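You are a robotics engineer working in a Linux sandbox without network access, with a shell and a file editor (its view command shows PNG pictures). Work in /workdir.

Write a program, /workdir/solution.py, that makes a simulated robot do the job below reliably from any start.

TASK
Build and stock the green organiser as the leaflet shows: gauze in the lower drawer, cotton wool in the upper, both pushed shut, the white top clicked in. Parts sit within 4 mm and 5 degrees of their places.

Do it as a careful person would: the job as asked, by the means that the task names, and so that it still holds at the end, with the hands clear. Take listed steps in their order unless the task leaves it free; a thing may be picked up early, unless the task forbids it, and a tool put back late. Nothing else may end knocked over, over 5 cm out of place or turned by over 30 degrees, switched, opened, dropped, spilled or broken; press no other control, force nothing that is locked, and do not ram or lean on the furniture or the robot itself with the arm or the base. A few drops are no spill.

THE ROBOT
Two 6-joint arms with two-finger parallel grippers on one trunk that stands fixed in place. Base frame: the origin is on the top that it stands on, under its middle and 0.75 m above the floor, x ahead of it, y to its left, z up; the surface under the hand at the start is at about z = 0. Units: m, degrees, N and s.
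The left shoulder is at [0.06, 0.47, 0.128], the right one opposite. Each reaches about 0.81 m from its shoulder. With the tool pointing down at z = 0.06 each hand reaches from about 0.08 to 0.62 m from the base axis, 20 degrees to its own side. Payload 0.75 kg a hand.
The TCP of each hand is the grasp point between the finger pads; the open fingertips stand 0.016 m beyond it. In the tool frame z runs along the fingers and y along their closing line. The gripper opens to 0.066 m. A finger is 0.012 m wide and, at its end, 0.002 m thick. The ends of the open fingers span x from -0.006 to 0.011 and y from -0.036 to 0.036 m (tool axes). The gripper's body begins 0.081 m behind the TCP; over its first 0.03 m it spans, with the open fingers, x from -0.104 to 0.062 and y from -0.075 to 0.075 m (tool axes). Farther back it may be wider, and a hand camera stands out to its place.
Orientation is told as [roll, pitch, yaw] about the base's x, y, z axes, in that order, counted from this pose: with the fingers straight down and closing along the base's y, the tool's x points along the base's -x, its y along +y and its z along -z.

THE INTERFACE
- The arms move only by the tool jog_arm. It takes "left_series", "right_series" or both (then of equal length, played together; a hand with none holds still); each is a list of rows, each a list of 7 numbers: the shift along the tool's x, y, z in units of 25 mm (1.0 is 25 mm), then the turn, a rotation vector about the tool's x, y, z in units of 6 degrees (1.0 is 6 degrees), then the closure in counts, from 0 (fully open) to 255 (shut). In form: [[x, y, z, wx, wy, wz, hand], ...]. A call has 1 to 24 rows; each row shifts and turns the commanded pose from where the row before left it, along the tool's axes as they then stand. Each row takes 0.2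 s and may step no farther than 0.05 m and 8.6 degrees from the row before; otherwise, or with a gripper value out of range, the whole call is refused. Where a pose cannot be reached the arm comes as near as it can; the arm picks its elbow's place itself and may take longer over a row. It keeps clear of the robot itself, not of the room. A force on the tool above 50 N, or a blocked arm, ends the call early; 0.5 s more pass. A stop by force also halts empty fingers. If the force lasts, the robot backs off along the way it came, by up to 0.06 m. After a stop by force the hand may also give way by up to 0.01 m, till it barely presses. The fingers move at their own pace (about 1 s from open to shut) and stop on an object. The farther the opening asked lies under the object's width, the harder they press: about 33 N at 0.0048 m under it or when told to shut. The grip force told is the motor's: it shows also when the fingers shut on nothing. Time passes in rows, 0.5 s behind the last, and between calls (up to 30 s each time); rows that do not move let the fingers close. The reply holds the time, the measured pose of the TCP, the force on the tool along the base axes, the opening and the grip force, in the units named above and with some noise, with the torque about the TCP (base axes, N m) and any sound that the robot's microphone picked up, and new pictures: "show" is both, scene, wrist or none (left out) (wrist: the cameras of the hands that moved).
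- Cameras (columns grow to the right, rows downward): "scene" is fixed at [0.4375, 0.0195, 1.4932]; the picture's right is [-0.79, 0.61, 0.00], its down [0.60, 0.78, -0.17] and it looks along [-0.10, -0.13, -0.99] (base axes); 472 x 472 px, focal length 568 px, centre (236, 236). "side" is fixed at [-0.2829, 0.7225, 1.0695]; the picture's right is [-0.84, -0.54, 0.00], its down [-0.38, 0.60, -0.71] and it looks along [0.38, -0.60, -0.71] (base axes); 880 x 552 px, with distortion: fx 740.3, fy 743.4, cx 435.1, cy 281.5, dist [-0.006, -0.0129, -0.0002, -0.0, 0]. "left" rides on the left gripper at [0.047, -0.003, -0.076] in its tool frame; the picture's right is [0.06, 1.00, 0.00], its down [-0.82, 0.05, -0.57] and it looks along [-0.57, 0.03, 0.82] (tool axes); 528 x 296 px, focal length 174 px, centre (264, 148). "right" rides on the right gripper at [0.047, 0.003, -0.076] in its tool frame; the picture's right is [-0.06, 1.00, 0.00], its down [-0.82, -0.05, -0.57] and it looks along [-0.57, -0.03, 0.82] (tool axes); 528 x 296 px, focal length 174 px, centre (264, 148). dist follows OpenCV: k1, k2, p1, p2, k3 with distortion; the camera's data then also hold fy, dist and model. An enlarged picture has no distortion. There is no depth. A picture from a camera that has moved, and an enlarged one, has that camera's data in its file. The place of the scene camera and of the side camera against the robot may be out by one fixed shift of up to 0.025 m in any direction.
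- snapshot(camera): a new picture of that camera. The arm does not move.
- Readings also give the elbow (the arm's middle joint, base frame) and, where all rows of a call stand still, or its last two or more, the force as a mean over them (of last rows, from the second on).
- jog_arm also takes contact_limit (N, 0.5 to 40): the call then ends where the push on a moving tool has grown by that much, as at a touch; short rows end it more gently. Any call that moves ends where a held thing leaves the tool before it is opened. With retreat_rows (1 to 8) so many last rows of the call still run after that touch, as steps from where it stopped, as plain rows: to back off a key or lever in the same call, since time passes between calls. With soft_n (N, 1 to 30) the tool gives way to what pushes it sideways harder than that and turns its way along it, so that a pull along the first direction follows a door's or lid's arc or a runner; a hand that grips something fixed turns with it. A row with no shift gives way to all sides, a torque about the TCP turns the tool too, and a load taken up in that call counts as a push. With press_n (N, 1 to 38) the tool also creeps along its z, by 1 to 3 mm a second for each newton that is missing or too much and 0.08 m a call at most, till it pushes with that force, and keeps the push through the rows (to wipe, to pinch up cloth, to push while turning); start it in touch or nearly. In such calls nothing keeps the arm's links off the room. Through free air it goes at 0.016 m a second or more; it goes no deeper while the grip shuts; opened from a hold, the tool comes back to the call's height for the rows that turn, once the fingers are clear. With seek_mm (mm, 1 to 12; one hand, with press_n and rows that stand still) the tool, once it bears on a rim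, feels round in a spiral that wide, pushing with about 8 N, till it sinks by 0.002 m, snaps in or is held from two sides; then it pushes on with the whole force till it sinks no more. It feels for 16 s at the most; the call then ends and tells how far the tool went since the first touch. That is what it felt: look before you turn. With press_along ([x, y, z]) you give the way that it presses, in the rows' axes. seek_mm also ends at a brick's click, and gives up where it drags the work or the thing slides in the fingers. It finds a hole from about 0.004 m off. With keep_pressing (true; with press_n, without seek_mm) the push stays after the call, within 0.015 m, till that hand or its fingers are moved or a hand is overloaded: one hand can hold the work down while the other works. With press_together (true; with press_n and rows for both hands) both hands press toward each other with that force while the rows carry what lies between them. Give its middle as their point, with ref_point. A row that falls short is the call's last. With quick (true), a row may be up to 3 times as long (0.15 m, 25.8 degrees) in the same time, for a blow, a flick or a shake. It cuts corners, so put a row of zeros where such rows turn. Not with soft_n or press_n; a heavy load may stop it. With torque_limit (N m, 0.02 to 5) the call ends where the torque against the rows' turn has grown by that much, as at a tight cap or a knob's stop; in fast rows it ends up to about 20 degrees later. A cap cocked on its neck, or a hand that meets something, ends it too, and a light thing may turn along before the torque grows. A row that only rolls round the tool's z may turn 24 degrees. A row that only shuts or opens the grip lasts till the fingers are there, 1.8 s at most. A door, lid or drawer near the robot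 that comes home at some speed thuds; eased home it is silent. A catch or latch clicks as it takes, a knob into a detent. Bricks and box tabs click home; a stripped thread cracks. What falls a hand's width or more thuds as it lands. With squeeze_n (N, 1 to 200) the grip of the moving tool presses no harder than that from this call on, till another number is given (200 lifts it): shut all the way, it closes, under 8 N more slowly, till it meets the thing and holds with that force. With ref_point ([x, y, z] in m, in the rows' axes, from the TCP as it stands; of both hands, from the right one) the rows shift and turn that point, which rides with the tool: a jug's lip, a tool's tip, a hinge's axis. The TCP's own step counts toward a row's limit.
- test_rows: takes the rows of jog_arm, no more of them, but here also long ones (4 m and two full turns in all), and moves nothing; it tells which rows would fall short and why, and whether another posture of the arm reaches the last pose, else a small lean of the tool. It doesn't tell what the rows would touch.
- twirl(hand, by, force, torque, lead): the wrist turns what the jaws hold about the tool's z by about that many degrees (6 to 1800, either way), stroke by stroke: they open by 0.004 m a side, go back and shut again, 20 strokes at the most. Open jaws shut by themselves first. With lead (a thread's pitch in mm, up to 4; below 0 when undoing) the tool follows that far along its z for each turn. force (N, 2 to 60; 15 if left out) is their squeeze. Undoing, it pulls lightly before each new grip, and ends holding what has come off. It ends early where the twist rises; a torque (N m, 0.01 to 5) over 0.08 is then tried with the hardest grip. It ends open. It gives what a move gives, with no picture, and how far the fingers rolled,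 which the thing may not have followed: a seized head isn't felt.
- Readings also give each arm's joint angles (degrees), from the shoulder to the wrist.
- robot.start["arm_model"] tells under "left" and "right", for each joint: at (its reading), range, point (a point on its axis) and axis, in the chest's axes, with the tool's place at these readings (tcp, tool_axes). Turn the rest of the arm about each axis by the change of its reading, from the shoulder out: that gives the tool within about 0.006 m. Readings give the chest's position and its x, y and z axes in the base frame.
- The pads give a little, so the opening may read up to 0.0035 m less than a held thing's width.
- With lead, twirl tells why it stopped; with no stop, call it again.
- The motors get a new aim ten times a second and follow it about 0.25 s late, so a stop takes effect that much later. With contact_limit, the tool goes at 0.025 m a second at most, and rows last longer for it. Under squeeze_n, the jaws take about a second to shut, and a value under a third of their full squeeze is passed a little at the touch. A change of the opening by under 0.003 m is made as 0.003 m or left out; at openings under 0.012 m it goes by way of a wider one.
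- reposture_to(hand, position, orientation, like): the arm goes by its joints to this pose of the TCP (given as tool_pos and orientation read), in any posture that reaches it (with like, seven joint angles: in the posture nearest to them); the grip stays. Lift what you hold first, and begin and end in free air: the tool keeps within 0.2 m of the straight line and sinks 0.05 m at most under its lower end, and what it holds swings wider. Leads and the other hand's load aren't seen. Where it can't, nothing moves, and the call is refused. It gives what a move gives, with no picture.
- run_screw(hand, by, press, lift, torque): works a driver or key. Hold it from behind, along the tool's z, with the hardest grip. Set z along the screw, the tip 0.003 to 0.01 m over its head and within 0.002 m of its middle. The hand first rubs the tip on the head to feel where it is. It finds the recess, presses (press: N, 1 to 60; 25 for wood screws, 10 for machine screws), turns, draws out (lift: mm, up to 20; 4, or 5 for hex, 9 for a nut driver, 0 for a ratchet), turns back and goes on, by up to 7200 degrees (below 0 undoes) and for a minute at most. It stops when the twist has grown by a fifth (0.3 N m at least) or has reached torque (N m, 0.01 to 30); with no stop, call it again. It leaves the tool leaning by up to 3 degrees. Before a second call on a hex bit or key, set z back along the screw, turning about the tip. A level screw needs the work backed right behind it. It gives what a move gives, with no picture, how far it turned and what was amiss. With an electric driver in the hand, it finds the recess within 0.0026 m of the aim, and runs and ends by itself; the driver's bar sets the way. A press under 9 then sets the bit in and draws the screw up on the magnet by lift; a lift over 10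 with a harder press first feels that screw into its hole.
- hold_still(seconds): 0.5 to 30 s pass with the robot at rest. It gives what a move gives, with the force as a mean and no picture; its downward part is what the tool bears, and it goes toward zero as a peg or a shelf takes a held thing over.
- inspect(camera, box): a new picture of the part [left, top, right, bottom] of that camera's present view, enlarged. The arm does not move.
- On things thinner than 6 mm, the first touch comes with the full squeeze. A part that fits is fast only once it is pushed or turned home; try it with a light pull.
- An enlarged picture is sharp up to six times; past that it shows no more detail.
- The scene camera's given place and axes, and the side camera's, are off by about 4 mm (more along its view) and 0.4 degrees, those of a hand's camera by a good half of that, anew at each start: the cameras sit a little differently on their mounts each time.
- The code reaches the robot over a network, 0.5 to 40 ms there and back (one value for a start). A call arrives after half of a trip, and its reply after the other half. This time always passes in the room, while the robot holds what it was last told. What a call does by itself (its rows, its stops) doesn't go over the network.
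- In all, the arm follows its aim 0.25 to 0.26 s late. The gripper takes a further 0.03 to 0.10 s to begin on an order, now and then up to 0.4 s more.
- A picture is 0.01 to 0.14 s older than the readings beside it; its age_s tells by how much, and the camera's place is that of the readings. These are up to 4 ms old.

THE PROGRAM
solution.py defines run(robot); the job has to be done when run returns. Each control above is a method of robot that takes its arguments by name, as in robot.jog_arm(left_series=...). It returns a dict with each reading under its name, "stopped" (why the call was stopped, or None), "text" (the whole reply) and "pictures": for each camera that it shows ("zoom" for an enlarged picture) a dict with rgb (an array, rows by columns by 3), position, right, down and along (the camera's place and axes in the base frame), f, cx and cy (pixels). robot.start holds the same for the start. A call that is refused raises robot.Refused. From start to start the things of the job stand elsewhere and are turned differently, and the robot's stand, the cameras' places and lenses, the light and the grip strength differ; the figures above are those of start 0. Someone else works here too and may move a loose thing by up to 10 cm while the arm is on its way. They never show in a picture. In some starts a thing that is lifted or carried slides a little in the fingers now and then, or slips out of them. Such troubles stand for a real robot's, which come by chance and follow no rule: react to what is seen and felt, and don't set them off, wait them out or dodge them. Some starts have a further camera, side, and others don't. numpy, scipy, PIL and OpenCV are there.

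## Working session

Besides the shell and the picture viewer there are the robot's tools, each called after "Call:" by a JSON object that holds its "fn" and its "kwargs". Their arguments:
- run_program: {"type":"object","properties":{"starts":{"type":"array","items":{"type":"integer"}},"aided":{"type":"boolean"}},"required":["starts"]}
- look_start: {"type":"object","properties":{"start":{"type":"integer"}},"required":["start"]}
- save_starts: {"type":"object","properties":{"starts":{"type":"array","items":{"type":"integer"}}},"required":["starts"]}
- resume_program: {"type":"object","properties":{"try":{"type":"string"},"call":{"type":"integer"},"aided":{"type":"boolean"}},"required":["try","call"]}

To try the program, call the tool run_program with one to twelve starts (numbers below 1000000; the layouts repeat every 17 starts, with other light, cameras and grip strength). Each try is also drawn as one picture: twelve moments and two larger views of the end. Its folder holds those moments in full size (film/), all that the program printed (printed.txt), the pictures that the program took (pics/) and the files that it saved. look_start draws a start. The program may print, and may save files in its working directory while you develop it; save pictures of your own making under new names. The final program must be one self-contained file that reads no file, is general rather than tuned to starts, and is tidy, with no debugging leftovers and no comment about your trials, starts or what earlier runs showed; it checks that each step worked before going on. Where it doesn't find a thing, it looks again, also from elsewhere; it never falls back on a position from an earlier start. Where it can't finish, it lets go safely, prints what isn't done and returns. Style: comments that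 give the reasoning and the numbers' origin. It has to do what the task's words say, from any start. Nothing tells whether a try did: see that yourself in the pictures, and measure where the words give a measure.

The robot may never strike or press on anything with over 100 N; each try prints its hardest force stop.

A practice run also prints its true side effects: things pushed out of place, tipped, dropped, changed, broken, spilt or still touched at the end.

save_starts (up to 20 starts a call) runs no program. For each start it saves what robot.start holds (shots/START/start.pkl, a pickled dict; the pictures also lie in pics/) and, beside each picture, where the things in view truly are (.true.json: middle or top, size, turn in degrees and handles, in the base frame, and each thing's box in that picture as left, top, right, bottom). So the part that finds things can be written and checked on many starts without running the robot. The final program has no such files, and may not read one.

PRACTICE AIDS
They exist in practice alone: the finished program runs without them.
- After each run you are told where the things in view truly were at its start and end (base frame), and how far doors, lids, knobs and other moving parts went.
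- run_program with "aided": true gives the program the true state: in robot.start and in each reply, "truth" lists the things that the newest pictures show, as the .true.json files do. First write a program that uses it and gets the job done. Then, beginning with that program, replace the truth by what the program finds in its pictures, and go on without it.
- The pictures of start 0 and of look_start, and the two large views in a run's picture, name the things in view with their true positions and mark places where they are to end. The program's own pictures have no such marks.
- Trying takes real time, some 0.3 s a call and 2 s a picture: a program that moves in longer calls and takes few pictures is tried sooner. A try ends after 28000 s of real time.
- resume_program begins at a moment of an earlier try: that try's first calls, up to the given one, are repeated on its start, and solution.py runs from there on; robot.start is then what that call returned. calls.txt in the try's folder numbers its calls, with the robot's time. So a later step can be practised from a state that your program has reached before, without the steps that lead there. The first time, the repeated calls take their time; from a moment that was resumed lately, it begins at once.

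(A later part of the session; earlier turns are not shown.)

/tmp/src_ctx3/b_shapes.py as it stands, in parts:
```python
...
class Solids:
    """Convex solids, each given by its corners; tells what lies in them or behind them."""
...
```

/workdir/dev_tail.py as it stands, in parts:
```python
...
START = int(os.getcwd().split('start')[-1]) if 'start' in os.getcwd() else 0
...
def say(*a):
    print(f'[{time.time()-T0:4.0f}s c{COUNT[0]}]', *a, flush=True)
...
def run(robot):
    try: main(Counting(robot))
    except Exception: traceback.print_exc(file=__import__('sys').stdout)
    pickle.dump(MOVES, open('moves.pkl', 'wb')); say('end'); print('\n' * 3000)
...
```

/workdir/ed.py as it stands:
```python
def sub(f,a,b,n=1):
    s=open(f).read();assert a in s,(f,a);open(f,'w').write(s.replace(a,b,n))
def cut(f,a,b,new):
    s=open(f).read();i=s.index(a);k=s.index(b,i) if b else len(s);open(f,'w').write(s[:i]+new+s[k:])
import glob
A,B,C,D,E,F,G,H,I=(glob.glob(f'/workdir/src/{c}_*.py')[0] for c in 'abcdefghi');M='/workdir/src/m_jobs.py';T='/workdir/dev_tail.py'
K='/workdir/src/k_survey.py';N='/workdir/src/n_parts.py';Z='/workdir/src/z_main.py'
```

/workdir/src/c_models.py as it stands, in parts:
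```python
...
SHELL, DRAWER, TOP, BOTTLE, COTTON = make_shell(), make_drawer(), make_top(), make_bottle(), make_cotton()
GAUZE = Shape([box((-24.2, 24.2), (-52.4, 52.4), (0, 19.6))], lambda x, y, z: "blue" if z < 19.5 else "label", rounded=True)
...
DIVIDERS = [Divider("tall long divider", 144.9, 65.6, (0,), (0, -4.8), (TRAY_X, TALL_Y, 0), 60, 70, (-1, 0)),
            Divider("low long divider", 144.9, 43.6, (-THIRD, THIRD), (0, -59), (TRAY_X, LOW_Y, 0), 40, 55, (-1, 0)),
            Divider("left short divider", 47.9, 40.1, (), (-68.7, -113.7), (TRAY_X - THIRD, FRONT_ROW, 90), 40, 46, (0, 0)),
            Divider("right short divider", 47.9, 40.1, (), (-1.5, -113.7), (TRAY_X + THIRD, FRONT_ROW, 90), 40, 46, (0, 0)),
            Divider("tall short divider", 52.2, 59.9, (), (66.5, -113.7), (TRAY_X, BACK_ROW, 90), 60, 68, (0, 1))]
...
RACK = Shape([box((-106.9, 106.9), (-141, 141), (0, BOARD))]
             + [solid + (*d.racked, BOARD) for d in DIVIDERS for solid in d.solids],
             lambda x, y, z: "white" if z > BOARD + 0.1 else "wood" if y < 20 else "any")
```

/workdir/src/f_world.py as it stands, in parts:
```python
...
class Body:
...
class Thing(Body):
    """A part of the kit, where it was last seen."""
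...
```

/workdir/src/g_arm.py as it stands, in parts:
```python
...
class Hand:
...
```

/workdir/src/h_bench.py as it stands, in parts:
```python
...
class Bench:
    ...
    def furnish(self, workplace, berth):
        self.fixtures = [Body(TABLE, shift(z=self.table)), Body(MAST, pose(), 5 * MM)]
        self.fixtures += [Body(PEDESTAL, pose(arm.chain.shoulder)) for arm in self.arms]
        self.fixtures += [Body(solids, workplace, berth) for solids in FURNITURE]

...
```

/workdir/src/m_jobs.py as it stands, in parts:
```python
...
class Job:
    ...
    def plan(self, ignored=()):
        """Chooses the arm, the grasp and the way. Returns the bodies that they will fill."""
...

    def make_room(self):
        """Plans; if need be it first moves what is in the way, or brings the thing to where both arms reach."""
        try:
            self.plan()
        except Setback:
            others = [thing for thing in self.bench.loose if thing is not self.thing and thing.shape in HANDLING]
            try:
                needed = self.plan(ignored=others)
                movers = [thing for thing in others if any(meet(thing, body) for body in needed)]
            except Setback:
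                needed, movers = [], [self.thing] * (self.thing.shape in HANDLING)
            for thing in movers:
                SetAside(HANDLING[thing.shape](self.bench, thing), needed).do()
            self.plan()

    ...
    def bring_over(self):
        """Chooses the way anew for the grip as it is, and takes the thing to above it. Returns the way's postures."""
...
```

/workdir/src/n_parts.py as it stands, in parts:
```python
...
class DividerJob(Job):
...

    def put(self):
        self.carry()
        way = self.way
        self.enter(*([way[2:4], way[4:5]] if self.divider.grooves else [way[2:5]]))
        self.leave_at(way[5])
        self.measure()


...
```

```bash
cd /workdir && cat > lg.sh <<'EOF'
#!/bin/bash
# lg.sh run [pattern to drop]
grep . /workdir/runs/$1/printed.txt | grep -v "${2:-] fit }" | sed 's/  */ /g; s/\[ /[/g; s/array//g; s/ sd \[[^]]*\]//' | cut -c1-${W:-230}
EOF
chmod +x lg.sh; ./lg.sh 016_start12 XXX | tail -n +17; ./lg.sh 016_start13 | tail -n +11
```

```text
[38s c26] examine top True
[39s c26] plan DrawerJob drawer left cost [0.46] at [-41.73 -2.36 32.23] z [0. 0.34 -0.94] x [-0. -0.94 -0.34] end [-74.35 -100.7 2.2 ] 0.6s
[39s c26] plan SetAside bottle right cost [0.06] at [0. 0. 110.95] z [0. 0. -1.] x [-0.87 -0.5 0. ] end [48.26 -218.55 0. ] 0.6s
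[44s c29] fit 008 bottle*: match 0.70 sup 100 d [-2.49 0.3 1.48 0.26 -0.24 0.31] 0.1s
[47s c32] fit 009 bottle: match 0.68 sup 102 d [0.43 -0.23 -0.8 0.03 -0.11 0.12] 0.0s
[52s c38] take ('width', 0.0208, 32.9) 13.4s
[66s c45] do DONE SetAside bottle 27.9s
[67s c45] plan DrawerJob drawer left cost [0.46] at [-41.73 -2.36 32.23] z [0. 0.34 -0.94] x [-0. -0.94 -0.34] end [-74.35 -100.7 2.2 ] 1.0s
[80s c52] fit 010 drawer*: match 0.71 sup 169 d [-1.1 -0.08 1. -0.35 0.25 -0.17] 0.2s
[82s c55] fit 011 drawer: match 0.76 sup 130 d [-0.08 -0.42 -0.26 -0.01 -0.5 -0. ] 0.0s
[87s c59] take ('width', 0.0022, 33.2) 19.1s
[110s c66] __init__ [113.81 -121.44 157.62] 11.4s
[111s c68] fit 012 shell: match 0.74 sup 659 d [0.35 0.17 0.08 -0.37 -0.1 0.22] 0.2s
[112s c68] fit 013 shell*: match 0.74 sup 659 d [0.34 0.17 0.08 -0.37 -0.1 0.22] 0.8s
[112s c68] fit 014 shell: match 0.00 sup 0 d [0. -0. 0. 0. 0. 0.] 0.0s
[112s c68] measure [-74.79 -166.47 115.12 -0.25 0.31 -0.3 ] cam [-0.05 0.22 -0.28 0.02 -0.3 -0.06] ERR [-2.55 0.35 -1.77] yaw -0.3 tilt 1 z [0.116, 0.158] shell [0.408, -0.106, 0.049] -104.0 1.7s
[115s c71] fit 015 shell: match 0.74 sup 454 d [-0.12 0.05 -0.14 -0.01 -0.03 -0.08] 0.2s
[116s c71] fit 016 shell*: match 0.74 sup 454 d [-0.12 0.05 -0.14 -0.01 -0.03 -0.08] 0.7s
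[116s c71] fit 017 shell: match 0.40 sup 11 d [-0.04 -1.37 0.13 -0.01 -0.03 -0.24] 0.1s
[116s c71] fit 018 drawer: match 0.76 sup 199 d [-0.84 0.62 0.96 -0.11 0.71 0.24] 0.1s
[116s c71] fit 019 drawer: match 0.77 sup 47 d [-0.96 0.06 -1.11 0.18 -0.18 -0.52] 0.0s
[116s c71] measure [-77.51 -164.84 28.01 -0.05 0.68 0.15] cam [-0.19 0.29 -1.52 -0.17 -0.4 -0.37] ERR [-2.72 0.48 -0.57] yaw -0.8 tilt 1 z [0.027, 0.068] shell [0.408, -0.106, 0.049] -104.0 1.8s
[120s c75] fit 020 shell: match 0.75 sup 465 d [0.12 -0.06 0.05 0. -0.05 0.02] 0.2s
[120s c75] fit 021 shell: match 0.71 sup 15 d [-0.41 0.12 -0.14 0. -0.01 0.06] 0.1s
[120s c75] fit 022 drawer: match 0.74 sup 224 d [-0.22 0.01 -0.68 0.07 0.03 0.14] 0.1s
[121s c75] fit 023 drawer*: match 0.74 sup 224 d [-0.24 0. -0.69 0.08 0.03 0.14] 0.4s
[121s c75] fit 024 drawer: match 0.78 sup 48 d [0.11 0.06 0.32 -0.03 -0.09 -0.15] 0.0s
[121s c75] measure [-73.81 -153.9 7.25 -0.33 -0.05 0.26] cam [0. 0.42 -1.45 -0.14 -0.3 -0.38] ERR [-1.63 0.81 -0.7 ] yaw -0.7 tilt 0 z [0.006, 0.047] shell [0.408, -0.106, 0.049] -104.0 1.4s
[123s c77] hover (([-0.45, -1.04, -0.59]), ([-0.26, -0.57, 0.12])) 7.3s
[127s c80] fit 025 shell: match 0.76 sup 490 d [0.22 0.37 0.08 0. 0.13 0.07] 0.2s
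[127s c80] fit 026 shell: match 0.76 sup 21 d [0.1 -0.99 0.31 -0.03 -0.04 -0.13] 0.1s
[127s c80] fit 027 drawer: match 0.77 sup 215 d [-0.56 -0.82 -0.06 0. 0.01 -0.08] 0.1s
[127s c80] fit 028 drawer: match 0.77 sup 47 d [0.13 -0.03 -0.26 0.01 -0.13 0.01] 0.0s
[127s c80] measure [-74.49 -136.25 1.61 0.03 -0.1 -0.05] cam [-0.94 0.36 -1.57 -0.36 -0.22 -0.52] ERR [-3.1 0.97 -1.48] yaw -1.1 tilt 0 z [0.001, 0.041] shell [0.408, -0.106, 0.049] -104.0 1.2s
[132s c85] fit 029 shell: match 0.76 sup 496 d [0.1 -0.01 0.02 0.01 0.12 0.07] 0.2s
[133s c85] fit 030 shell: match 0.58 sup 188 d [-1.47 1.38 -0.47 0.08 -0.27 -0.09] 0.1s
[133s c85] fit 031 drawer: match 0.76 sup 179 d [-0.31 0.42 -1.89 1.47 -0.09 0.12] 0.1s
[133s c85] fit 032 drawer: match 0.71 sup 92 d [2.01 0.04 1.52 -0.05 -0.12 0.17] 0.0s
[133s c85] measure [-73.11 -100.05 1.8 1.4 -0.17 0.27] cam [0.32 1.54 -2.29 -0.67 -0.18 -0.45] ERR [0.18 -1. -0.45] yaw 0.3 tilt 2 z [-0.002, 0.042] shell [0.408, -0.106, 0.049] -103.0 1.3s
[153s c94] __init__ [63.04 -238.14 207.27] 10.1s
[154s c96] fit 033 shell: match 0.66 sup 573 d [-0.14 0.51 1.67 0.01 0.85 0.51] 0.2s
[155s c96] fit 034 shell*: match 0.66 sup 574 d [-0.14 0.51 1.68 0.01 0.85 0.52] 0.8s
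[155s c96] fit 035 shell: match 0.95 sup 27 d [-0. -0.52 -0.92 0.05 0.03 -0.05] 0.1s
[155s c96] fit 036 drawer: match 0.86 sup 141 d [-0.42 0.31 -0.45 0.05 0.23 -0.04] 0.0s
[155s c96] fit 037 drawer: match 0.59 sup 56 d [-0.5 1.27 0.03 -0.58 0.17 0.24] 0.0s
[155s c96] measure [-73.88 -98.63 1.48 0.86 0.24 0.48] cam [-0.16 0.21 -2.51 -0.48 0.11 -0.27] ERR [-0.44 0.63 -0.71] yaw 0.5 tilt 2 z [-0.002, 0.042] shell [0.408, -0.106, 0.049] -103.0 1.8s
[157s c98] reach_for left cost [0.48] z [0.68 -0.12 -0.72] width 0.0 24.6s
[166s c102] fit 038 shell: match 0.72 sup 525 d [0.06 0.33 0.21 -0.1 -0.06 -0.14] 0.2s
[167s c102] fit 039 shell*: match 0.72 sup 525 d [0.06 0.33 0.21 -0.1 -0.06 -0.14] 0.8s
[167s c102] fit 040 shell: match 0.70 sup 74 d [0.21 0.68 -0.13 -0. -0.1 -0.48] 0.1s
[167s c102] fit 041 drawer: match 0.56 sup 27 d [0.47 -2.19 0.54 -0.25 0.13 0.11] 0.0s
[168s c102] fit 042 drawer*: match 0.26 sup 45 d [13.13 -8.04 13.44 1.61 1.11 -4.17] 0.2s
[168s c102] fit 043 drawer: match 0.74 sup 49 d [0.55 -2.53 -1.07 -0.17 -0.15 0.1 ] 0.0s
[168s c102] fit 044 drawer*: match 0.74 sup 48 d [-1.24 -7.16 2.58 0.77 0.09 0.6 ] 0.2s
[168s c102] measure [-73.82 -3.78 1.15 -0.17 -0.15 0.1 ] cam [0.89 -0.14 -2.87 -0.55 0.05 -0.71] ERR [0.89 -1.23 -1.94] yaw 0.1 tilt 0 z [0.001, 0.041] shell [0.409, -0.106, 0.049] -104.0 2.3s
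[168s c102] do DONE DrawerJob drawer [0.69 2.6 1.4 ] 130.2s
Traceback (most recent call last):
 File "solution.py", line 1398, in make_room
 self.plan()
 ~~~~~~~~~^^
 File "solution.py", line 1912, in g
 t = time.time(); r = f(self, *a, **k); say(name, show(self, r), f'{time.time()-t:.1f}s'); return r
 ~^^^^^^^^^^^^^^^
 File "solution.py", line 1391, in plan
 self.arm, self.grasp, self.way = cheapest(options)
 ~~~~~~~~^^^^^^^^^
 File "solution.py", line 1940, in cheapest
 options = list(options); COST[:] = [round(float(min([o[0] for o in options], default=np.inf)), 2)]; return _cheapest(options)
 ~~~~~~~~~^^^^^^^^^
 File "solution.py", line 1328, in cheapest
 raise Setback("no arm can get there")
<run_path>.Setback: no arm can get there
During handling of the above exception, another exception occurred:
Traceback (most recent call last):
 File "solution.py", line 1398, in make_room
 self.plan()
 ~~~~~~~~~^^
 File "solution.py", line 1912, in g
 t = time.time(); r = f(self, *a, **k); say(name, show(self, r), f'{time.time()-t:.1f}s'); return r
 ~^^^^^^^^^^^^^^^
 File "solution.py", line 1391, in plan
 self.arm, self.grasp, self.way = cheapest(options)
 ~~~~~~~~^^^^^^^^^
 File "solution.py", line 1940, in cheapest
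 options = list(options); COST[:] = [round(float(min([o[0] for o in options], default=np.inf)), 2)]; return _cheapest(options)
 ~~~~~~~~~^^^^^^^^^
 File "solution.py", line 1328, in cheapest
 raise Setback("no arm can get there")
<run_path>.Setback: no arm can get there
During handling of the above exception, another exception occurred:
Traceback (most recent call last):
 File "solution.py", line 1398, in make_room
 self.plan()
 ~~~~~~~~~^^
 File "solution.py", line 1912, in g
 t = time.time(); r = f(self, *a, **k); say(name, show(self, r), f'{time.time()-t:.1f}s'); return r
 ~^^^^^^^^^^^^^^^
 File "solution.py", line 1391, in plan
 self.arm, self.grasp, self.way = cheapest(options)
 ~~~~~~~~^^^^^^^^^
 File "solution.py", line 1940, in cheapest
 options = list(options); COST[:] = [round(float(min([o[0] for o in options], default=np.inf)), 2)]; return _cheapest(options)
 ~~~~~~~~~^^^^^^^^^
 File "solution.py", line 1328, in cheapest
 raise Setback("no arm can get there")
<run_path>.Setback: no arm can get there
During handling of the above exception, another exception occurred:
Traceback (most recent call last):
 File "solution.py", line 1398, in make_room
 self.plan()
 ~~~~~~~~~^^
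 File "solution.py", line 1912, in g
 t = time.time(); r = f(self, *a, **k); say(name, show(self, r), f'{time.time()-t:.1f}s'); return r
 ~^^^^^^^^^^^^^^^
 File "solution.py", line 1391, in plan
 self.arm, self.grasp, self.way = cheapest(options)
 ~~~~~~~~^^^^^^^^^
 File "solution.py", line 1940, in cheapest
 options = list(options); COST[:] = [round(float(min([o[0] for o in options], default=np.inf)), 2)]; return _cheapest(options)
 ~~~~~~~~~^^^^^^^^^
 File "solution.py", line 1328, in cheapest
 raise Setback("no arm can get there")
<run_path>.Setback: no arm can get there
During handling of the above exception, another exception occurred:
Traceback (most recent call last):
 File "solution.py", line 1398, in make_room
 self.plan()
 ~~~~~~~~~^^
 File "solution.py", line 1912, in g
 t = time.time(); r = f(self, *a, **k); say(name, show(self, r), f'{time.time()-t:.1f}s'); return r
 ~^^^^^^^^^^^^^^^
 File "solution.py", line 1391, in plan
 self.arm, self.grasp, self.way = cheapest(options)
 ~~~~~~~~^^^^^^^^^
 File "solution.py", line 1940, in cheapest
 options = list(options); COST[:] = [round(float(min([o[0] for o in options], default=np.inf)), 2)]; return _cheapest(options)
 ~~~~~~~~~^^^^^^^^^
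 File "solution.py", line 1328, in cheapest
 raise Setback("no arm can get there")
<run_path>.Setback: no arm can get there
During handling of the above exception, another exception occurred:
Traceback (most recent call last):
 File "solution.py", line 1398, in make_room
 self.plan()
 ~~~~~~~~~^^
 File "solution.py", line 1912, in g
 t = time.time(); r = f(self, *a, **k); say(name, show(self, r), f'{time.time()-t:.1f}s'); return r
 ~^^^^^^^^^^^^^^^
 File "solution.py", line 1391, in plan
 self.arm, self.grasp, self.way = cheapest(options)
 ~~~~~~~~^^^^^^^^^
 File "solution.py", line 1940, in cheapest
 options = list(options); COST[:] = [round(float(min([o[0] for o in options], default=np.inf)), 2)]; return _cheapest(options)
 ~~~~~~~~~^^^^^^^^^
 File "solution.py", line 1328, in cheapest
 raise Setback("no arm can get there")
<run_path>.Setback: no arm can get there
During handling of the above exception, another exception occurred:
Traceback (most recent call last):
 File "solution.py", line 1398, in make_room
 self.plan()
 ~~~~~~~~~^^
 File "solution.py", line 1912, in g
 t = time.time(); r = f(self, *a, **k); say(name, show(self, r), f'{time.time()-t:.1f}s'); return r
 ~^^^^^^^^^^^^^^^
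 File "solution.py", line 1391, in plan
 self.arm, self.grasp, self.way = cheapest(options)
 ~~~~~~~~^^^^^^^^^
 File "solution.py", line 1940, in cheapest
 options = list(options); COST[:] = [round(float(min([o[0] for o in options], default=np.inf)), 2)]; return _cheapest(options)
 ~~~~~~~~~^^^^^^^^^
 File "solution.py", line 1328, in cheapest
 raise Setback("no arm can get there")
<run_path>.Setback: no arm can get there
During handling of the above exception, another exception occurred:
Traceback (most recent call last):
 File "solution.py", line 1398, in make_room
 self.plan()
 ~~~~~~~~~^^
 File "solution.py", line 1912, in g
 t = time.time(); r = f(self, *a, **k); say(name, show(self, r), f'{time.time()-t:.1f}s'); return r
 ~^^^^^^^^^^^^^^^
 File "solution.py", line 1391, in plan
 self.arm, self.grasp, self.way = cheapest(options)
 ~~~~~~~~^^^^^^^^^
 File "solution.py", line 1940, in cheapest
 options = list(options); COST[:] = [round(float(min([o[0] for o in options], default=np.inf)), 2)]; return _cheapest(options)
 ~~~~~~~~~^^^^^^^^^
 File "solution.py", line 1328, in cheapest
 raise Setback("no arm can get there")
<run_path>.Setback: no arm can get there
During handling of the above exception, another exception occurred:
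Traceback (most recent call last):
 File "solution.py", line 1398, in make_room
 self.plan()
 ~~~~~~~~~^^
 File "solution.py", line 1912, in g
 t = time.time(); r = f(self, *a, **k); say(name, show(self, r), f'{time.time()-t:.1f}s'); return r
 ~^^^^^^^^^^^^^^^
 File "solution.py", line 1391, in plan
 self.arm, self.grasp, self.way = cheapest(options)
 ~~~~~~~~^^^^^^^^^
 File "solution.py", line 1940, in cheapest
 options = list(options); COST[:] = [round(float(min([o[0] for o in options], default=np.inf)), 2)]; return _cheapest(options)
 ~~~~~~~~~^^^^^^^^^
 File "solution.py", line 1328, in cheapest
 raise Setback("no arm can get there")
<run_path>.Setback: no arm can get there
During handling of the above exception, another exception occurred:
Traceback (most recent call last):
 File "solution.py", line 1398, in make_room
 self.plan()
 ~~~~~~~~~^^
 File "solution.py", line 1912, in g
 t = time.time(); r = f(self, *a, **k); say(name, show(self, r), f'{time.time()-t:.1f}s'); return r
 ~^^^^^^^^^^^^^^^
 File "solution.py", line 1391, in plan
 self.arm, self.grasp, self.way = cheapest(options)
 ~~~~~~~~^^^^^^^^^
 File "solution.py", line 1940, in cheapest
 options = list(options); COST[:] = [round(float(min([o[0] for o in options], default=np.inf)), 2)]; return _cheapest(options)
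 ~~~~~~~~~^^^^^^^^^
 File "solution.py", line 1328, in cheapest
 raise Setback("no arm can get there")
<run_path>.Setback: no arm can get there
During handling of the above exception, another exception occurred:
Traceback (most recent call last):
 File "solution.py", line 1398, in make_room
 self.plan()
 ~~~~~~~~~^^
 File "solution.py", line 1912, in g
 t = time.time(); r = f(self, *a, **k); say(name, show(self, r), f'{time.time()-t:.1f}s'); return r
 ~^^^^^^^^^^^^^^^
 File "solution.py", line 1391, in plan
 self.arm, self.grasp, self.way = cheapest(options)
 ~~~~~~~~^^^^^^^^^
 File "solution.py", line 1940, in cheapest
 options = list(options); COST[:] = [round(float(min([o[0] for o in options], default=np.inf)), 2)]; return _cheapest(options)
 ~~~~~~~~~^^^^^^^^^
 File "solution.py", line 1328, in cheapest
 raise Setback("no arm can get there")
<run_path>.Setback: no arm can get there
During handling of the above exception, another exception occurred:
Traceback (most recent call last):
 File "solution.py", line 1398, in make_room
 self.plan()
 ~~~~~~~~~^^
 File "solution.py", line 1912, in g
 t = time.time(); r = f(self, *a, **k); say(name, show(self, r), f'{time.time()-t:.1f}s'); return r
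 ~^^^^^^^^^^^^^^^
 File "solution.py", line 1391, in plan
 self.arm, self.grasp, self.way = cheapest(options)
 ~~~~~~~~^^^^^^^^^
 File "solution.py", line 1940, in cheapest
 options = list(options); COST[:] = [round(float(min([o[0] for o in options], default=np.inf)), 2)]; return _cheapest(options)
 ~~~~~~~~~^^^^^^^^^
 File "solution.py", line 1328, in cheapest
 raise Setback("no arm can get there")
<run_path>.Setback: no arm can get there
During handling of the above exception, another exception occurred:
Traceback (most recent call last):
 File "solution.py", line 1398, in make_room
 self.plan()
 ~~~~~~~~~^^
 File "solution.py", line 1912, in g
 t = time.time(); r = f(self, *a, **k); say(name, show(self, r), f'{time.time()-t:.1f}s'); return r
 ~^^^^^^^^^^^^^^^
 File "solution.py", line 1391, in plan
 self.arm, self.grasp, self.way = cheapest(options)
 ~~~~~~~~^^^^^^^^^
 File "solution.py", line 1940, in cheapest
 options = list(options); COST[:] = [round(float(min([o[0] for o in options], default=np.inf)), 2)]; return _cheapest(options)
< truncated lines 273-16880 >
...^^^^^^^^^^^^^^
 File "solution.py", line 1585, in do
 self.make_room()
 ~~~~~~~~~~~~~~^^
 File "solution.py", line 1407, in make_room
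 SetAside(HANDLING[thing.shape](self.bench, thing), needed).do()
 ~~~~~~~~~~~~~~~~~~~~~~~~~~~~~~~~~~~~~~~~~~~~~~~~~~~~~~~~~~~~~^^
 File "solution.py", line 1912, in g
 t = time.time(); r = f(self, *a, **k); say(name, show(self, r), f'{time.time()-t:.1f}s'); return r
 ~^^^^^^^^^^^^^^^
 File "solution.py", line 1585, in do
 self.make_room()
 ~~~~~~~~~~~~~~^^
 File "solution.py", line 1407, in make_room
 SetAside(HANDLING[thing.shape](self.bench, thing), needed).do()
 ~~~~~~~~~~~~~~~~~~~~~~~~~~~~~~~~~~~~~~~~~~~~~~~~~~~~~~~~~~~~~^^
 File "solution.py", line 1912, in g
 t = time.time(); r = f(self, *a, **k); say(name, show(self, r), f'{time.time()-t:.1f}s'); return r
 ~^^^^^^^^^^^^^^^
 File "solution.py", line 1585, in do
 self.make_room()
 ~~~~~~~~~~~~~~^^
 File "solution.py", line 1407, in make_room
 SetAside(HANDLING[thing.shape](self.bench, thing), needed).do()
 ~~~~~~~~~~~~~~~~~~~~~~~~~~~~~~~~~~~~~~~~~~~~~~~~~~~~~~~~~~~~~^^
 File "solution.py", line 1912, in g
 t = time.time(); r = f(self, *a, **k); say(name, show(self, r), f'{time.time()-t:.1f}s'); return r
 ~^^^^^^^^^^^^^^^
 File "solution.py", line 1585, in do
 self.make_room()
 ~~~~~~~~~~~~~~^^
 File "solution.py", line 1407, in make_room
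 SetAside(HANDLING[thing.shape](self.bench, thing), needed).do()
 ~~~~~~~~~~~~~~~~~~~~~~~~~~~~~~~~~~~~~~~~~~~~~~~~~~~~~~~~~~~~~^^
 File "solution.py", line 1912, in g
 t = time.time(); r = f(self, *a, **k); say(name, show(self, r), f'{time.time()-t:.1f}s'); return r
 ~^^^^^^^^^^^^^^^
 File "solution.py", line 1585, in do
 self.make_room()
 ~~~~~~~~~~~~~~^^
 File "solution.py", line 1407, in make_room
 SetAside(HANDLING[thing.shape](self.bench, thing), needed).do()
 ~~~~~~~~~~~~~~~~~~~~~~~~~~~~~~~~~~~~~~~~~~~~~~~~~~~~~~~~~~~~~^^
 File "solution.py", line 1912, in g
 t = time.time(); r = f(self, *a, **k); say(name, show(self, r), f'{time.time()-t:.1f}s'); return r
 ~^^^^^^^^^^^^^^^
 File "solution.py", line 1585, in do
 self.make_room()
 ~~~~~~~~~~~~~~^^
 File "solution.py", line 1407, in make_room
 SetAside(HANDLING[thing.shape](self.bench, thing), needed).do()
 ~~~~~~~~~~~~~~~~~~~~~~~~~~~~~~~~~~~~~~~~~~~~~~~~~~~~~~~~~~~~~^^
 File "solution.py", line 1912, in g
 t = time.time(); r = f(self, *a, **k); say(name, show(self, r), f'{time.time()-t:.1f}s'); return r
 ~^^^^^^^^^^^^^^^
 File "solution.py", line 1585, in do
 self.make_room()
 ~~~~~~~~~~~~~~^^
 File "solution.py", line 1407, in make_room
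 SetAside(HANDLING[thing.shape](self.bench, thing), needed).do()
 ~~~~~~~~~~~~~~~~~~~~~~~~~~~~~~~~~~~~~~~~~~~~~~~~~~~~~~~~~~~~~^^
 File "solution.py", line 1912, in g
 t = time.time(); r = f(self, *a, **k); say(name, show(self, r), f'{time.time()-t:.1f}s'); return r
 ~^^^^^^^^^^^^^^^
 File "solution.py", line 1585, in do
 self.make_room()
 ~~~~~~~~~~~~~~^^
 File "solution.py", line 1407, in make_room
 SetAside(HANDLING[thing.shape](self.bench, thing), needed).do()
 ~~~~~~~~~~~~~~~~~~~~~~~~~~~~~~~~~~~~~~~~~~~~~~~~~~~~~~~~~~~~~^^
 File "solution.py", line 1912, in g
 t = time.time(); r = f(self, *a, **k); say(name, show(self, r), f'{time.time()-t:.1f}s'); return r
 ~^^^^^^^^^^^^^^^
 File "solution.py", line 1585, in do
 self.make_room()
 ~~~~~~~~~~~~~~^^
 File "solution.py", line 1407, in make_room
 SetAside(HANDLING[thing.shape](self.bench, thing), needed).do()
 ~~~~~~~~~~~~~~~~~~~~~~~~~~~~~~~~~~~~~~~~~~~~~~~~~~~~~~~~~~~~~^^
 File "solution.py", line 1912, in g
 t = time.time(); r = f(self, *a, **k); say(name, show(self, r), f'{time.time()-t:.1f}s'); return r
 ~^^^^^^^^^^^^^^^
 File "solution.py", line 1585, in do
 self.make_room()
 ~~~~~~~~~~~~~~^^
 File "solution.py", line 1407, in make_room
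 SetAside(HANDLING[thing.shape](self.bench, thing), needed).do()
 ~~~~~~~~~~~~~~~~~~~~~~~~~~~~~~~~~~~~~~~~~~~~~~~~~~~~~~~~~~~~~^^
 File "solution.py", line 1912, in g
 t = time.time(); r = f(self, *a, **k); say(name, show(self, r), f'{time.time()-t:.1f}s'); return r
 ~^^^^^^^^^^^^^^^
 File "solution.py", line 1585, in do
 self.make_room()
 ~~~~~~~~~~~~~~^^
 File "solution.py", line 1407, in make_room
 SetAside(HANDLING[thing.shape](self.bench, thing), needed).do()
 ~~~~~~~~~~~~~~~~~~~~~~~~~~~~~~~~~~~~~~~~~~~~~~~~~~~~~~~~~~~~~^^
 File "solution.py", line 1912, in g
 t = time.time(); r = f(self, *a, **k); say(name, show(self, r), f'{time.time()-t:.1f}s'); return r
 ~^^^^^^^^^^^^^^^
 File "solution.py", line 1585, in do
 self.make_room()
 ~~~~~~~~~~~~~~^^
 File "solution.py", line 1407, in make_room
 SetAside(HANDLING[thing.shape](self.bench, thing), needed).do()
 ~~~~~~~~~~~~~~~~~~~~~~~~~~~~~~~~~~~~~~~~~~~~~~~~~~~~~~~~~~~~~^^
 File "solution.py", line 1912, in g
 t = time.time(); r = f(self, *a, **k); say(name, show(self, r), f'{time.time()-t:.1f}s'); return r
 ~^^^^^^^^^^^^^^^
 File "solution.py", line 1585, in do
 self.make_room()
 ~~~~~~~~~~~~~~^^
 File "solution.py", line 1407, in make_room
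 SetAside(HANDLING[thing.shape](self.bench, thing), needed).do()
 ~~~~~~~~~~~~~~~~~~~~~~~~~~~~~~~~~~~~~~~~~~~~~~~~~~~~~~~~~~~~~^^
 File "solution.py", line 1912, in g
 t = time.time(); r = f(self, *a, **k); say(name, show(self, r), f'{time.time()-t:.1f}s'); return r
 ~^^^^^^^^^^^^^^^
 File "solution.py", line 1585, in do
 self.make_room()
 ~~~~~~~~~~~~~~^^
 File "solution.py", line 1407, in make_room
 SetAside(HANDLING[thing.shape](self.bench, thing), needed).do()
 ~~~~~~~~~~~~~~~~~~~~~~~~~~~~~~~~~~~~~~~~~~~~~~~~~~~~~~~~~~~~~^^
 File "solution.py", line 1912, in g
 t = time.time(); r = f(self, *a, **k); say(name, show(self, r), f'{time.time()-t:.1f}s'); return r
 ~^^^^^^^^^^^^^^^
 File "solution.py", line 1585, in do
 self.make_room()
 ~~~~~~~~~~~~~~^^
 File "solution.py", line 1407, in make_room
 SetAside(HANDLING[thing.shape](self.bench, thing), needed).do()
 ~~~~~~~~~~~~~~~~~~~~~~~~~~~~~~~~~~~~~~~~~~~~~~~~~~~~~~~~~~~~~^^
 File "solution.py", line 1912, in g
 t = time.time(); r = f(self, *a, **k); say(name, show(self, r), f'{time.time()-t:.1f}s'); return r
 ~^^^^^^^^^^^^^^^
 File "solution.py", line 1585, in do
 self.make_room()
 ~~~~~~~~~~~~~~^^
 File "solution.py", line 1407, in make_room
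 SetAside(HANDLING[thing.shape](self.bench, thing), needed).do()
 ~~~~~~~~~~~~~~~~~~~~~~~~~~~~~~~~~~~~~~~~~~~~~~~~~~~~~~~~~~~~~^^
 File "solution.py", line 1912, in g
 t = time.time(); r = f(self, *a, **k); say(name, show(self, r), f'{time.time()-t:.1f}s'); return r
 ~^^^^^^^^^^^^^^^
 File "solution.py", line 1585, in do
 self.make_room()
 ~~~~~~~~~~~~~~^^
 File "solution.py", line 1407, in make_room
 SetAside(HANDLING[thing.shape](self.bench, thing), needed).do()
 ~~~~~~~~~~~~~~~~~~~~~~~~~~~~~~~~~~~~~~~~~~~~~~~~~~~~~~~~~~~~~^^
 File "solution.py", line 1912, in g
 t = time.time(); r = f(self, *a, **k); say(name, show(self, r), f'{time.time()-t:.1f}s'); return r
 ~^^^^^^^^^^^^^^^
 File "solution.py", line 1585, in do
 self.make_room()
 ~~~~~~~~~~~~~~^^
 File "solution.py", line 1407, in make_room
 SetAside(HANDLING[thing.shape](self.bench, thing), needed).do()
 ~~~~~~~~~~~~~~~~~~~~~~~~~~~~~~~~~~~~~~~~~~~~~~~~~~~~~~~~~~~~~^^
 File "solution.py", line 1912, in g
 t = time.time(); r = f(self, *a, **k); say(name, show(self, r), f'{time.time()-t:.1f}s'); return r
 ~^^^^^^^^^^^^^^^
 File "solution.py", line 1585, in do
 self.make_room()
 ~~~~~~~~~~~~~~^^
 File "solution.py", line 1407, in make_room
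 SetAside(HANDLING[thing.shape](self.bench, thing), needed).do()
 ~~~~~~~~~~~~~~~~~~~~~~~~~~~~~~~~~~~~~~~~~~~~~~~~~~~~~~~~~~~~~^^
 File "solution.py", line 1912, in g
 t = time.time(); r = f(self, *a, **k); say(name, show(self, r), f'{time.time()-t:.1f}s'); return r
 ~^^^^^^^^^^^^^^^
 File "solution.py", line 1585, in do
 self.make_room()
 ~~~~~~~~~~~~~~^^
 File "solution.py", line 1407, in make_room
 SetAside(HANDLING[thing.shape](self.bench, thing), needed).do()
 ~~~~~~~~~~~~~~~~~~~~~~~~~~~~~~~~~~~~~~~~~~~~~~~~~~~~~~~~~~~~~^^
 File "solution.py", line 1912, in g
 t = time.time(); r = f(self, *a, **k); say(name, show(self, r), f'{time.time()-t:.1f}s'); return r
 ~^^^^^^^^^^^^^^^
 File "solution.py", line 1585, in do
 self.make_room()
 ~~~~~~~~~~~~~~^^
 File "solution.py", line 1407, in make_room
 SetAside(HANDLING[thing.shape](self.bench, thing), needed).do()
 ~~~~~~~~~~~~~~~~~~~~~~~~~~~~~~~~~~~~~~~~~~~~~~~~~~~~~~~~~~~~~^^
 File "solution.py", line 1912, in g
 t = time.time(); r = f(self, *a, **k); say(name, show(self, r), f'{time.time()-t:.1f}s'); return r
 ~^^^^^^^^^^^^^^^
 File "solution.py", line 1585, in do
 self.make_room()
 ~~~~~~~~~~~~~~^^
 File "solution.py", line 1407, in make_room
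 SetAside(HANDLING[thing.shape](self.bench, thing), needed).do()
 ~~~~~~~~~~~~~~~~~~~~~~~~~~~~~~~~~~~~~~~~~~~~~~~~~~~~~~~~~~~~~^^
 File "solution.py", line 1912, in g
 t = time.time(); r = f(self, *a, **k); say(name, show(self, r), f'{time.time()-t:.1f}s'); return r
 ~^^^^^^^^^^^^^^^
 File "solution.py", line 1585, in do
 self.make_room()
 ~~~~~~~~~~~~~~^^
 File "solution.py", line 1407, in make_room
 SetAside(HANDLING[thing.shape](self.bench, thing), needed).do()
 ~~~~~~~~~~~~~~~~~~~~~~~~~~~~~~~~~~~~~~~~~~~~~~~~~~~~~~~~~~~~~^^
 File "solution.py", line 1912, in g
 t = time.time(); r = f(self, *a, **k); say(name, show(self, r), f'{time.time()-t:.1f}s'); return r
 ~^^^^^^^^^^^^^^^
 File "solution.py", line 1585, in do
 self.make_room()
 ~~~~~~~~~~~~~~^^
 File "solution.py", line 1407, in make_room
 SetAside(HANDLING[thing.shape](self.bench, thing), needed).do()
 ~~~~~~~~~~~~~~~~~~~~~~~~~~~~~~~~~~~~~~~~~~~~~~~~~~~~~~~~~~~~~^^
 File "solution.py", line 1912, in g
 t = time.time(); r = f(self, *a, **k); say(name, show(self, r), f'{time.time()-t:.1f}s'); return r
 ~^^^^^^^^^^^^^^^
 File "solution.py", line 1585, in do
 self.make_room()
 ~~~~~~~~~~~~~~^^
 File "solution.py", line 1407, in make_room
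 SetAside(HANDLING[thing.shape](self.bench, thing), needed).do()
 ~~~~~~~~~~~~~~~~~~~~~~~~~~~~~~~~~~~~~~~~~~~~~~~~~~~~~~~~~~~~~^^
 File "solution.py", line 1912, in g
 t = time.time(); r = f(self, *a, **k); say(name, show(self, r), f'{time.time()-t:.1f}s'); return r
 ~^^^^^^^^^^^^^^^
 File "solution.py", line 1585, in do
 self.make_room()
 ~~~~~~~~~~~~~~^^
 File "solution.py", line 1407, in make_room
 SetAside(HANDLING[thing.shape](self.bench, thing), needed).do()
 ~~~~~~~~~~~~~~~~~~~~~~~~~~~~~~~~~~~~~~~~~~~~~~~~~~~~~~~~~~~~~^^
 File "solution.py", line 1912, in g
 t = time.time(); r = f(self, *a, **k); say(name, show(self, r), f'{time.time()-t:.1f}s'); return r
 ~^^^^^^^^^^^^^^^
 File "solution.py", line 1585, in do
 self.make_room()
 ~~~~~~~~~~~~~~^^
 File "solution.py", line 1407, in make_room
 SetAside(HANDLING[thing.shape](self.bench, thing), needed).do()
 ~~~~~~~~~~~~~~~~~~~~~~~~~~~~~~~~~~~~~~~~~~~~~~~~~~~~~~~~~~~~~^^
 File "solution.py", line 1912, in g
 t = time.time(); r = f(self, *a, **k); say(name, show(self, r), f'{time.time()-t:.1f}s'); return r
 ~^^^^^^^^^^^^^^^
 File "solution.py", line 1585, in do
 self.make_room()
 ~~~~~~~~~~~~~~^^
 File "solution.py", line 1407, in make_room
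 SetAside(HANDLING[thing.shape](self.bench, thing), needed).do()
 ~~~~~~~~~~~~~~~~~~~~~~~~~~~~~~~~~~~~~~~~~~~~~~~~~~~~~~~~~~~~~^^
 File "solution.py", line 1912, in g
 t = time.time(); r = f(self, *a, **k); say(name, show(self, r), f'{time.time()-t:.1f}s'); return r
 ~^^^^^^^^^^^^^^^
 File "solution.py", line 1585, in do
 self.make_room()
 ~~~~~~~~~~~~~~^^
 File "solution.py", line 1407, in make_room
 SetAside(HANDLING[thing.shape](self.bench, thing), needed).do()
 ~~~~~~~~~~~~~~~~~~~~~~~~~~~~~~~~~~~~~~~~~~~~~~~~~~~~~~~~~~~~~^^
 File "solution.py", line 1912, in g
 t = time.time(); r = f(self, *a, **k); say(name, show(self, r), f'{time.time()-t:.1f}s'); return r
 ~^^^^^^^^^^^^^^^
 File "solution.py", line 1585, in do
 self.make_room()
 ~~~~~~~~~~~~~~^^
 File "solution.py", line 1407, in make_room
 SetAside(HANDLING[thing.shape](self.bench, thing), needed).do()
 ~~~~~~~~~~~~~~~~~~~~~~~~~~~~~~~~~~~~~~~~~~~~~~~~~~~~~~~~~~~~~^^
 File "solution.py", line 1912, in g
 t = time.time(); r = f(self, *a, **k); say(name, show(self, r), f'{time.time()-t:.1f}s'); return r
 ~^^^^^^^^^^^^^^^
 File "solution.py", line 1585, in do
 self.make_room()
 ~~~~~~~~~~~~~~^^
 File "solution.py", line 1407, in make_room
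 SetAside(HANDLING[thing.shape](self.bench, thing), needed).do()
 ~~~~~~~~~~~~~~~~~~~~~~~~~~~~~~~~~~~~~~~~~~~~~~~~~~~~~~~~~~~~~^^
 File "solution.py", line 1912, in g
 t = time.time(); r = f(self, *a, **k); say(name, show(self, r), f'{time.time()-t:.1f}s'); return r
 ~^^^^^^^^^^^^^^^
 File "solution.py", line 1585, in do
 self.make_room()
 ~~~~~~~~~~~~~~^^
 File "solution.py", line 1407, in make_room
 SetAside(HANDLING[thing.shape](self.bench, thing), needed).do()
 ~~~~~~~~~~~~~~~~~~~~~~~~~~~~~~~~~~~~~~~~~~~~~~~~~~~~~~~~~~~~~^^
 File "solution.py", line 1912, in g
 t = time.time(); r = f(self, *a, **k); say(name, show(self, r), f'{time.time()-t:.1f}s'); return r
 ~^^^^^^^^^^^^^^^
 File "solution.py", line 1585, in do
 self.make_room()
 ~~~~~~~~~~~~~~^^
 File "solution.py", line 1407, in make_room
 SetAside(HANDLING[thing.shape](self.bench, thing), needed).do()
 ~~~~~~~~~~~~~~~~~~~~~~~~~~~~~~~~~~~~~~~~~~~~~~~~~~~~~~~~~~~~~^^
 File "solution.py", line 1912, in g
 t = time.time(); r = f(self, *a, **k); say(name, show(self, r), f'{time.time()-t:.1f}s'); return r
 ~^^^^^^^^^^^^^^^
 File "solution.py", line 1585, in do
 self.make_room()
 ~~~~~~~~~~~~~~^^
 File "solution.py", line 1407, in make_room
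 SetAside(HANDLING[thing.shape](self.bench, thing), needed).do()
 ~~~~~~~~~~~~~~~~~~~~~~~~~~~~~~~~~~~~~~~~~~~~~~~~~~~~~~~~~~~~~^^
 File "solution.py", line 1912, in g
 t = time.time(); r = f(self, *a, **k); say(name, show(self, r), f'{time.time()-t:.1f}s'); return r
 ~^^^^^^^^^^^^^^^
 File "solution.py", line 1585, in do
 self.make_room()
 ~~~~~~~~~~~~~~^^
 File "solution.py", line 1398, in make_room
 self.plan()
 ~~~~~~~~~^^
 File "solution.py", line 1912, in g
 t = time.time(); r = f(self, *a, **k); say(name, show(self, r), f'{time.time()-t:.1f}s'); return r
 ~^^^^^^^^^^^^^^^
 File "solution.py", line 1383, in plan
 ways = self.open_ways(obstacles)
 File "solution.py", line 1370, in open_ways
 return [(cost, np.(way) @ symmetry) for cost, way in self.ways()
 ~~~~~~~~~^^
 File "solution.py", line 1795, in ways
 return [(0, inverse(self.shell.pose) @ [LIFT @ T, T]) for T in itertools.islice(free, 24)]
 ~~~~~~~~~~~~~~~~^^^^^^^^^^
 File "solution.py", line 1794, in <genexpr>
 free = (T for T in places if not any(meet(thing.placed(T), body, 30 * MM) for body in keep_off))
 ^^^^^^
 File "solution.py", line 1793, in <genexpr>
 places = (level(x, y, bench.table, bench.random.uniform(-math.pi, math.pi)) for x, y in spots for _ in range(3))
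 ~~~~~^^^^^^^^^^^^^^^^^^^^^^^^^^^^^^^^^^^^^^^^^^^^^^^^^^^^^^^^^^^^
 File "solution.py", line 114, in level
 return pose((x, y, z), rot(EZ * yaw))
 File "solution.py", line 39, in pose
 T = np.eye(4)
RecursionError: maximum recursion depth exceeded
[536s c113] end
```

```bash
cd /workdir && cat > lg.sh <<'EOF'
#!/bin/bash
# [N=lines] [W=width] lg.sh run [pattern to drop]
grep . /workdir/runs/$1/printed.txt | grep -v '^ \|^Traceback\|^During' | grep -v "${2:-] fit }" | sed 's/  */ /g; s/\[ /[/g; s/array//g; s/ sd \[[^]]*\]//' | uniq | cut -c1-${W:-200} | tail -n +${F:-1} | head -${N:-60}
EOF
cat > /tmp/p.py <<'EOF'
import sys;sys.path.insert(0,'/workdir')
from ed import *
sub(N,'''    def put(self):
        self.bring_over()''','''    def make_room(self):
        self.plan()

    def put(self):
        self.bring_over()''')
sub(T,"    except Exception: traceback.print_exc(file=__import__('sys').stdout)","    except Exception as e: say('CRASH', repr(e)[:300], [(x.name, x.lineno) for x in traceback.extract_tb(e.__traceback__)[-12:]])")
open(T,'a').write('''
SHAPES = dict(shell=SHELL, rack=RACK, drawer=DRAWER, gauze=GAUZE, cotton=COTTON, bottle=BOTTLE, top=TOP, **{d.name: d.shape for d in DIVIDERS})
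def save_state(bench):
    key = {v: k for k, v in SHAPES.items()}
    pickle.dump(dict(start=START, table=bench.table, room=bench.fixtures[-1].pose, berth=bench.fixtures[-1].berth, boards=[(b.solids.corner_sets, b.pose, b.berth) for b in bench.boards],
        things=[(t.name, key[t.shape], t.pose, t.scale, t.berth, t in bench.fitted) for t in bench.things], scene=bench.lenses['scene'].camera,
        arms=[dict(offsets=a.offsets, mount=a.mount, read_tool=a.read_tool, command=a.command, droop=a.droop, closure=a.closure, berth=a.berth,
                   hand=(a.hand.opening, a.hand.load and bench.things.index(a.hand.load), a.hand.grip)) for a in bench.arms]), open(f's{COUNT[0]:03d}.pkl', 'wb'))
def load_state(bench, f):
    s = pickle.load(open(f, 'rb')); bench.table = s['table']; bench.furnish(s['room'], s['berth']); bench.lenses['scene'].camera = s['scene']
    bench.boards = [Body(Solids(c), T, b) for c, T, b in s['boards']]
    bench.things = [Thing(n, SHAPES[k], T, sc, b) for n, k, T, sc, b, _ in s['things']]; bench.shell = bench.things[0]
    bench.fitted = [t for t, r in zip(bench.things, s['things']) if r[-1]]
    for a, d in zip(bench.arms, s['arms']):
        a.__dict__.update(d); o, l, g = d['hand']; a.hand = Hand(o, l and bench.things[l], g)
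def _saving(cls, name):
    f = getattr(cls, name)
    def g(self, *a, **k): save_state(self.bench); return f(self, *a, **k)
    setattr(cls, name, g)
for _n in ('plan', 'bring_over', 'reach_for'): _saving(Job, _n)
''')
EOF
python3 /tmp/p.py; N=20 ./lg.sh 016_start12 examine | grep 'fit 00'; N=32 ./lg.sh 016_start13 'examine\|shell:\|shell\*' | tail -n +4
```

```text
[5s c3] fit 001 rack*: match 0.63 sup 358 d [1.24 4.32 -1.53 0.15 -0.09 0.36] 0.5s
[10s c6] fit 002 drawer*: match 0.80 sup 287 d [-1.13 0.23 -3.77 -5.06 -0.14 0.74] 0.3s
[16s c10] fit 003 drawer2*: match 0.73 sup 277 d [-1.72 -1.18 -3.48 0.3 0.99 0.19] 0.4s
[21s c14] fit 004 gauze*: match 0.88 sup 101 d [1.53 -0.2 -4.12 6.21 -6.64 1.14] 0.2s
[26s c18] fit 005 cotton*: match 0.45 sup 50 d [4.73 4.57 1.65 -0.82 -1.09 1.08] 0.2s
[32s c22] fit 006 bottle*: match 0.62 sup 122 d [1.82 -3.7 1.43 -0.15 0.25 -3.81] 0.2s
[38s c26] fit 007 top*: match 0.81 sup 305 d [-2.42 5.1 -0.84 -0.18 -0.13 -0.09] 0.3s
[44s c29] fit 008 bottle*: match 0.70 sup 100 d [-2.49 0.3 1.48 0.26 -0.24 0.31] 0.1s
[47s c32] fit 009 bottle: match 0.68 sup 102 d [0.43 -0.23 -0.8 0.03 -0.11 0.12] 0.0s
[4s c3] fit 001 rack*: match 0.64 sup 275 d [0.3 2.23 -1.46 0.11 0.23 0.8 ] 0.4s
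[12s c7] fit 002 drawer*: match 0.84 sup 262 d [1.14 1.07 -0.3 5.89 0.83 0.69] 0.3s
[18s c11] fit 003 drawer2*: match 0.84 sup 276 d [1.21 2.26 -0.76 -0.09 -0.1 0.08] 0.4s
[25s c15] fit 004 gauze*: match 0.90 sup 99 d [-0.1 0.28 -1.35 0.61 0.31 0.58] 0.2s
[31s c19] fit 005 cotton*: match 0.46 sup 51 d [2.66 -1.24 2.69 -0.82 2.84 1.1 ] 0.2s
[36s c23] fit 006 bottle*: match 0.66 sup 108 d [-0.35 -2.12 1.82 0.06 -0.21 -2.2 ] 0.2s
[43s c27] fit 007 top*: match 0.77 sup 266 d [-2.95 -0.63 -1.1 -0.03 0.03 0.91] 0.3s
[44s c27] plan DrawerJob drawer left cost [0.61] at [-43.97 -36.19 34. ] z [0. 0.17 -0.98] x [-0. -0.98 -0.17] end [-74.35 -80.7 2.2 ] 0.7s
[50s c31] fit 008 drawer*: match 0.80 sup 258 d [1.03 0.77 0.48 -0.06 -0.49 0.01] 0.2s
[53s c34] fit 009 drawer: match 0.78 sup 192 d [-0.44 0. 0.45 0.12 -0.04 -0.03] 0.1s
[57s c38] take ('width', 0.0019, 32.6) 13.4s
[77s c44] __init__ [89.15 -273.27 151.95] 13.8s
[79s c46] measure [-74.71 -165.54 115.03 0.12 0.07 0.05] cam [-0. -0.54 -0.36 -0.1 -0.08 -0.1 ] ERR [0.22 1.84 0.44] yaw 0.1 tilt 1 z [0.117, 0.16] shell [0.408, -0.037, 0.047] -76.0 1.8s
[83s c49] fit 016 drawer: match 0.68 sup 151 d [-1.92 -1.66 -0.36 -0.16 0.26 0.15] 0.1s
[84s c49] fit 017 drawer*: match 0.68 sup 151 d [-1.91 -1.67 -0.36 -0.17 0.26 0.16] 0.4s
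[84s c49] fit 018 drawer: match 0.74 sup 81 d [-0.66 1.02 0.97 0.08 -0.08 -0.31] 0.0s
[84s c49] measure [-76.31 -166.57 26.93 -0.15 0.61 -0.12] cam [1.71 -0.95 0.79 -0.08 -0.08 -0.21] ERR [-1.56 -0.14 -0.13] yaw -0.1 tilt 1 z [0.022, 0.066] shell [0.408, -0.037, 0.047] -76.0 2.2s
[88s c52] fit 022 drawer: match 0.71 sup 151 d [-0.15 0.19 0.01 -0.06 0.21 0.07] 0.1s
[89s c52] fit 023 drawer*: match 0.71 sup 151 d [-0.15 0.19 0.01 -0.06 0.21 0.07] 0.4s
[89s c52] fit 024 drawer: match 0.77 sup 83 d [0.07 0.05 0.14 0.09 -0.02 -0.08] 0.0s
[89s c52] measure [-74.6 -154.38 6.31 -0.27 0.27 0.02] cam [1.63 -1.09 1.01 -0.06 -0.11 -0.23] ERR [-1.04 -0.11 -0.26] yaw 0.0 tilt 0 z [0.0, 0.044] shell [0.408, -0.037, 0.047] -76.0 2.1s
[91s c53] hover (([-0.59, -0.42, -0.42]), ([-0.33, 0.31, -0.12])) 7.0s
[95s c56] fit 028 drawer: match 0.74 sup 146 d [-0.43 0.5 -0.71 -0.01 0.07 0.1 ] 0.1s
[95s c56] fit 029 drawer*: match 0.74 sup 146 d [-0.45 0.52 -0.73 -0.01 0.08 0.09] 0.4s
[95s c56] fit 030 drawer: match 0.75 sup 81 d [0.53 -0.12 0.47 0.15 -0.06 -0.07] 0.0s
[95s c56] measure [-74.08 -137.98 1.54 0.2 -0.02 -0.2 ] cam [1.31 -1.79 1.59 -0.09 -0.19 -0.18] ERR [-1.81 0.11 -0.44] yaw -0.2 tilt 0 z [-0.004, 0.039] shell [0.408, -0.037, 0.047] -76.0 2.1s
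[104s c61] fit 034 drawer: match 0.72 sup 165 d [-0.01 0.78 -0.36 2.26 0.34 0.3 ] 0.1s
[104s c61] fit 035 drawer*: match 0.72 sup 165 d [-0.02 0.81 -0.35 2.3 0.34 0.29] 0.3s
[104s c61] fit 036 drawer: match 0.79 sup 172 d [1.22 -1.36 1.18 -0.15 -0.21 0.21] 0.1s
```

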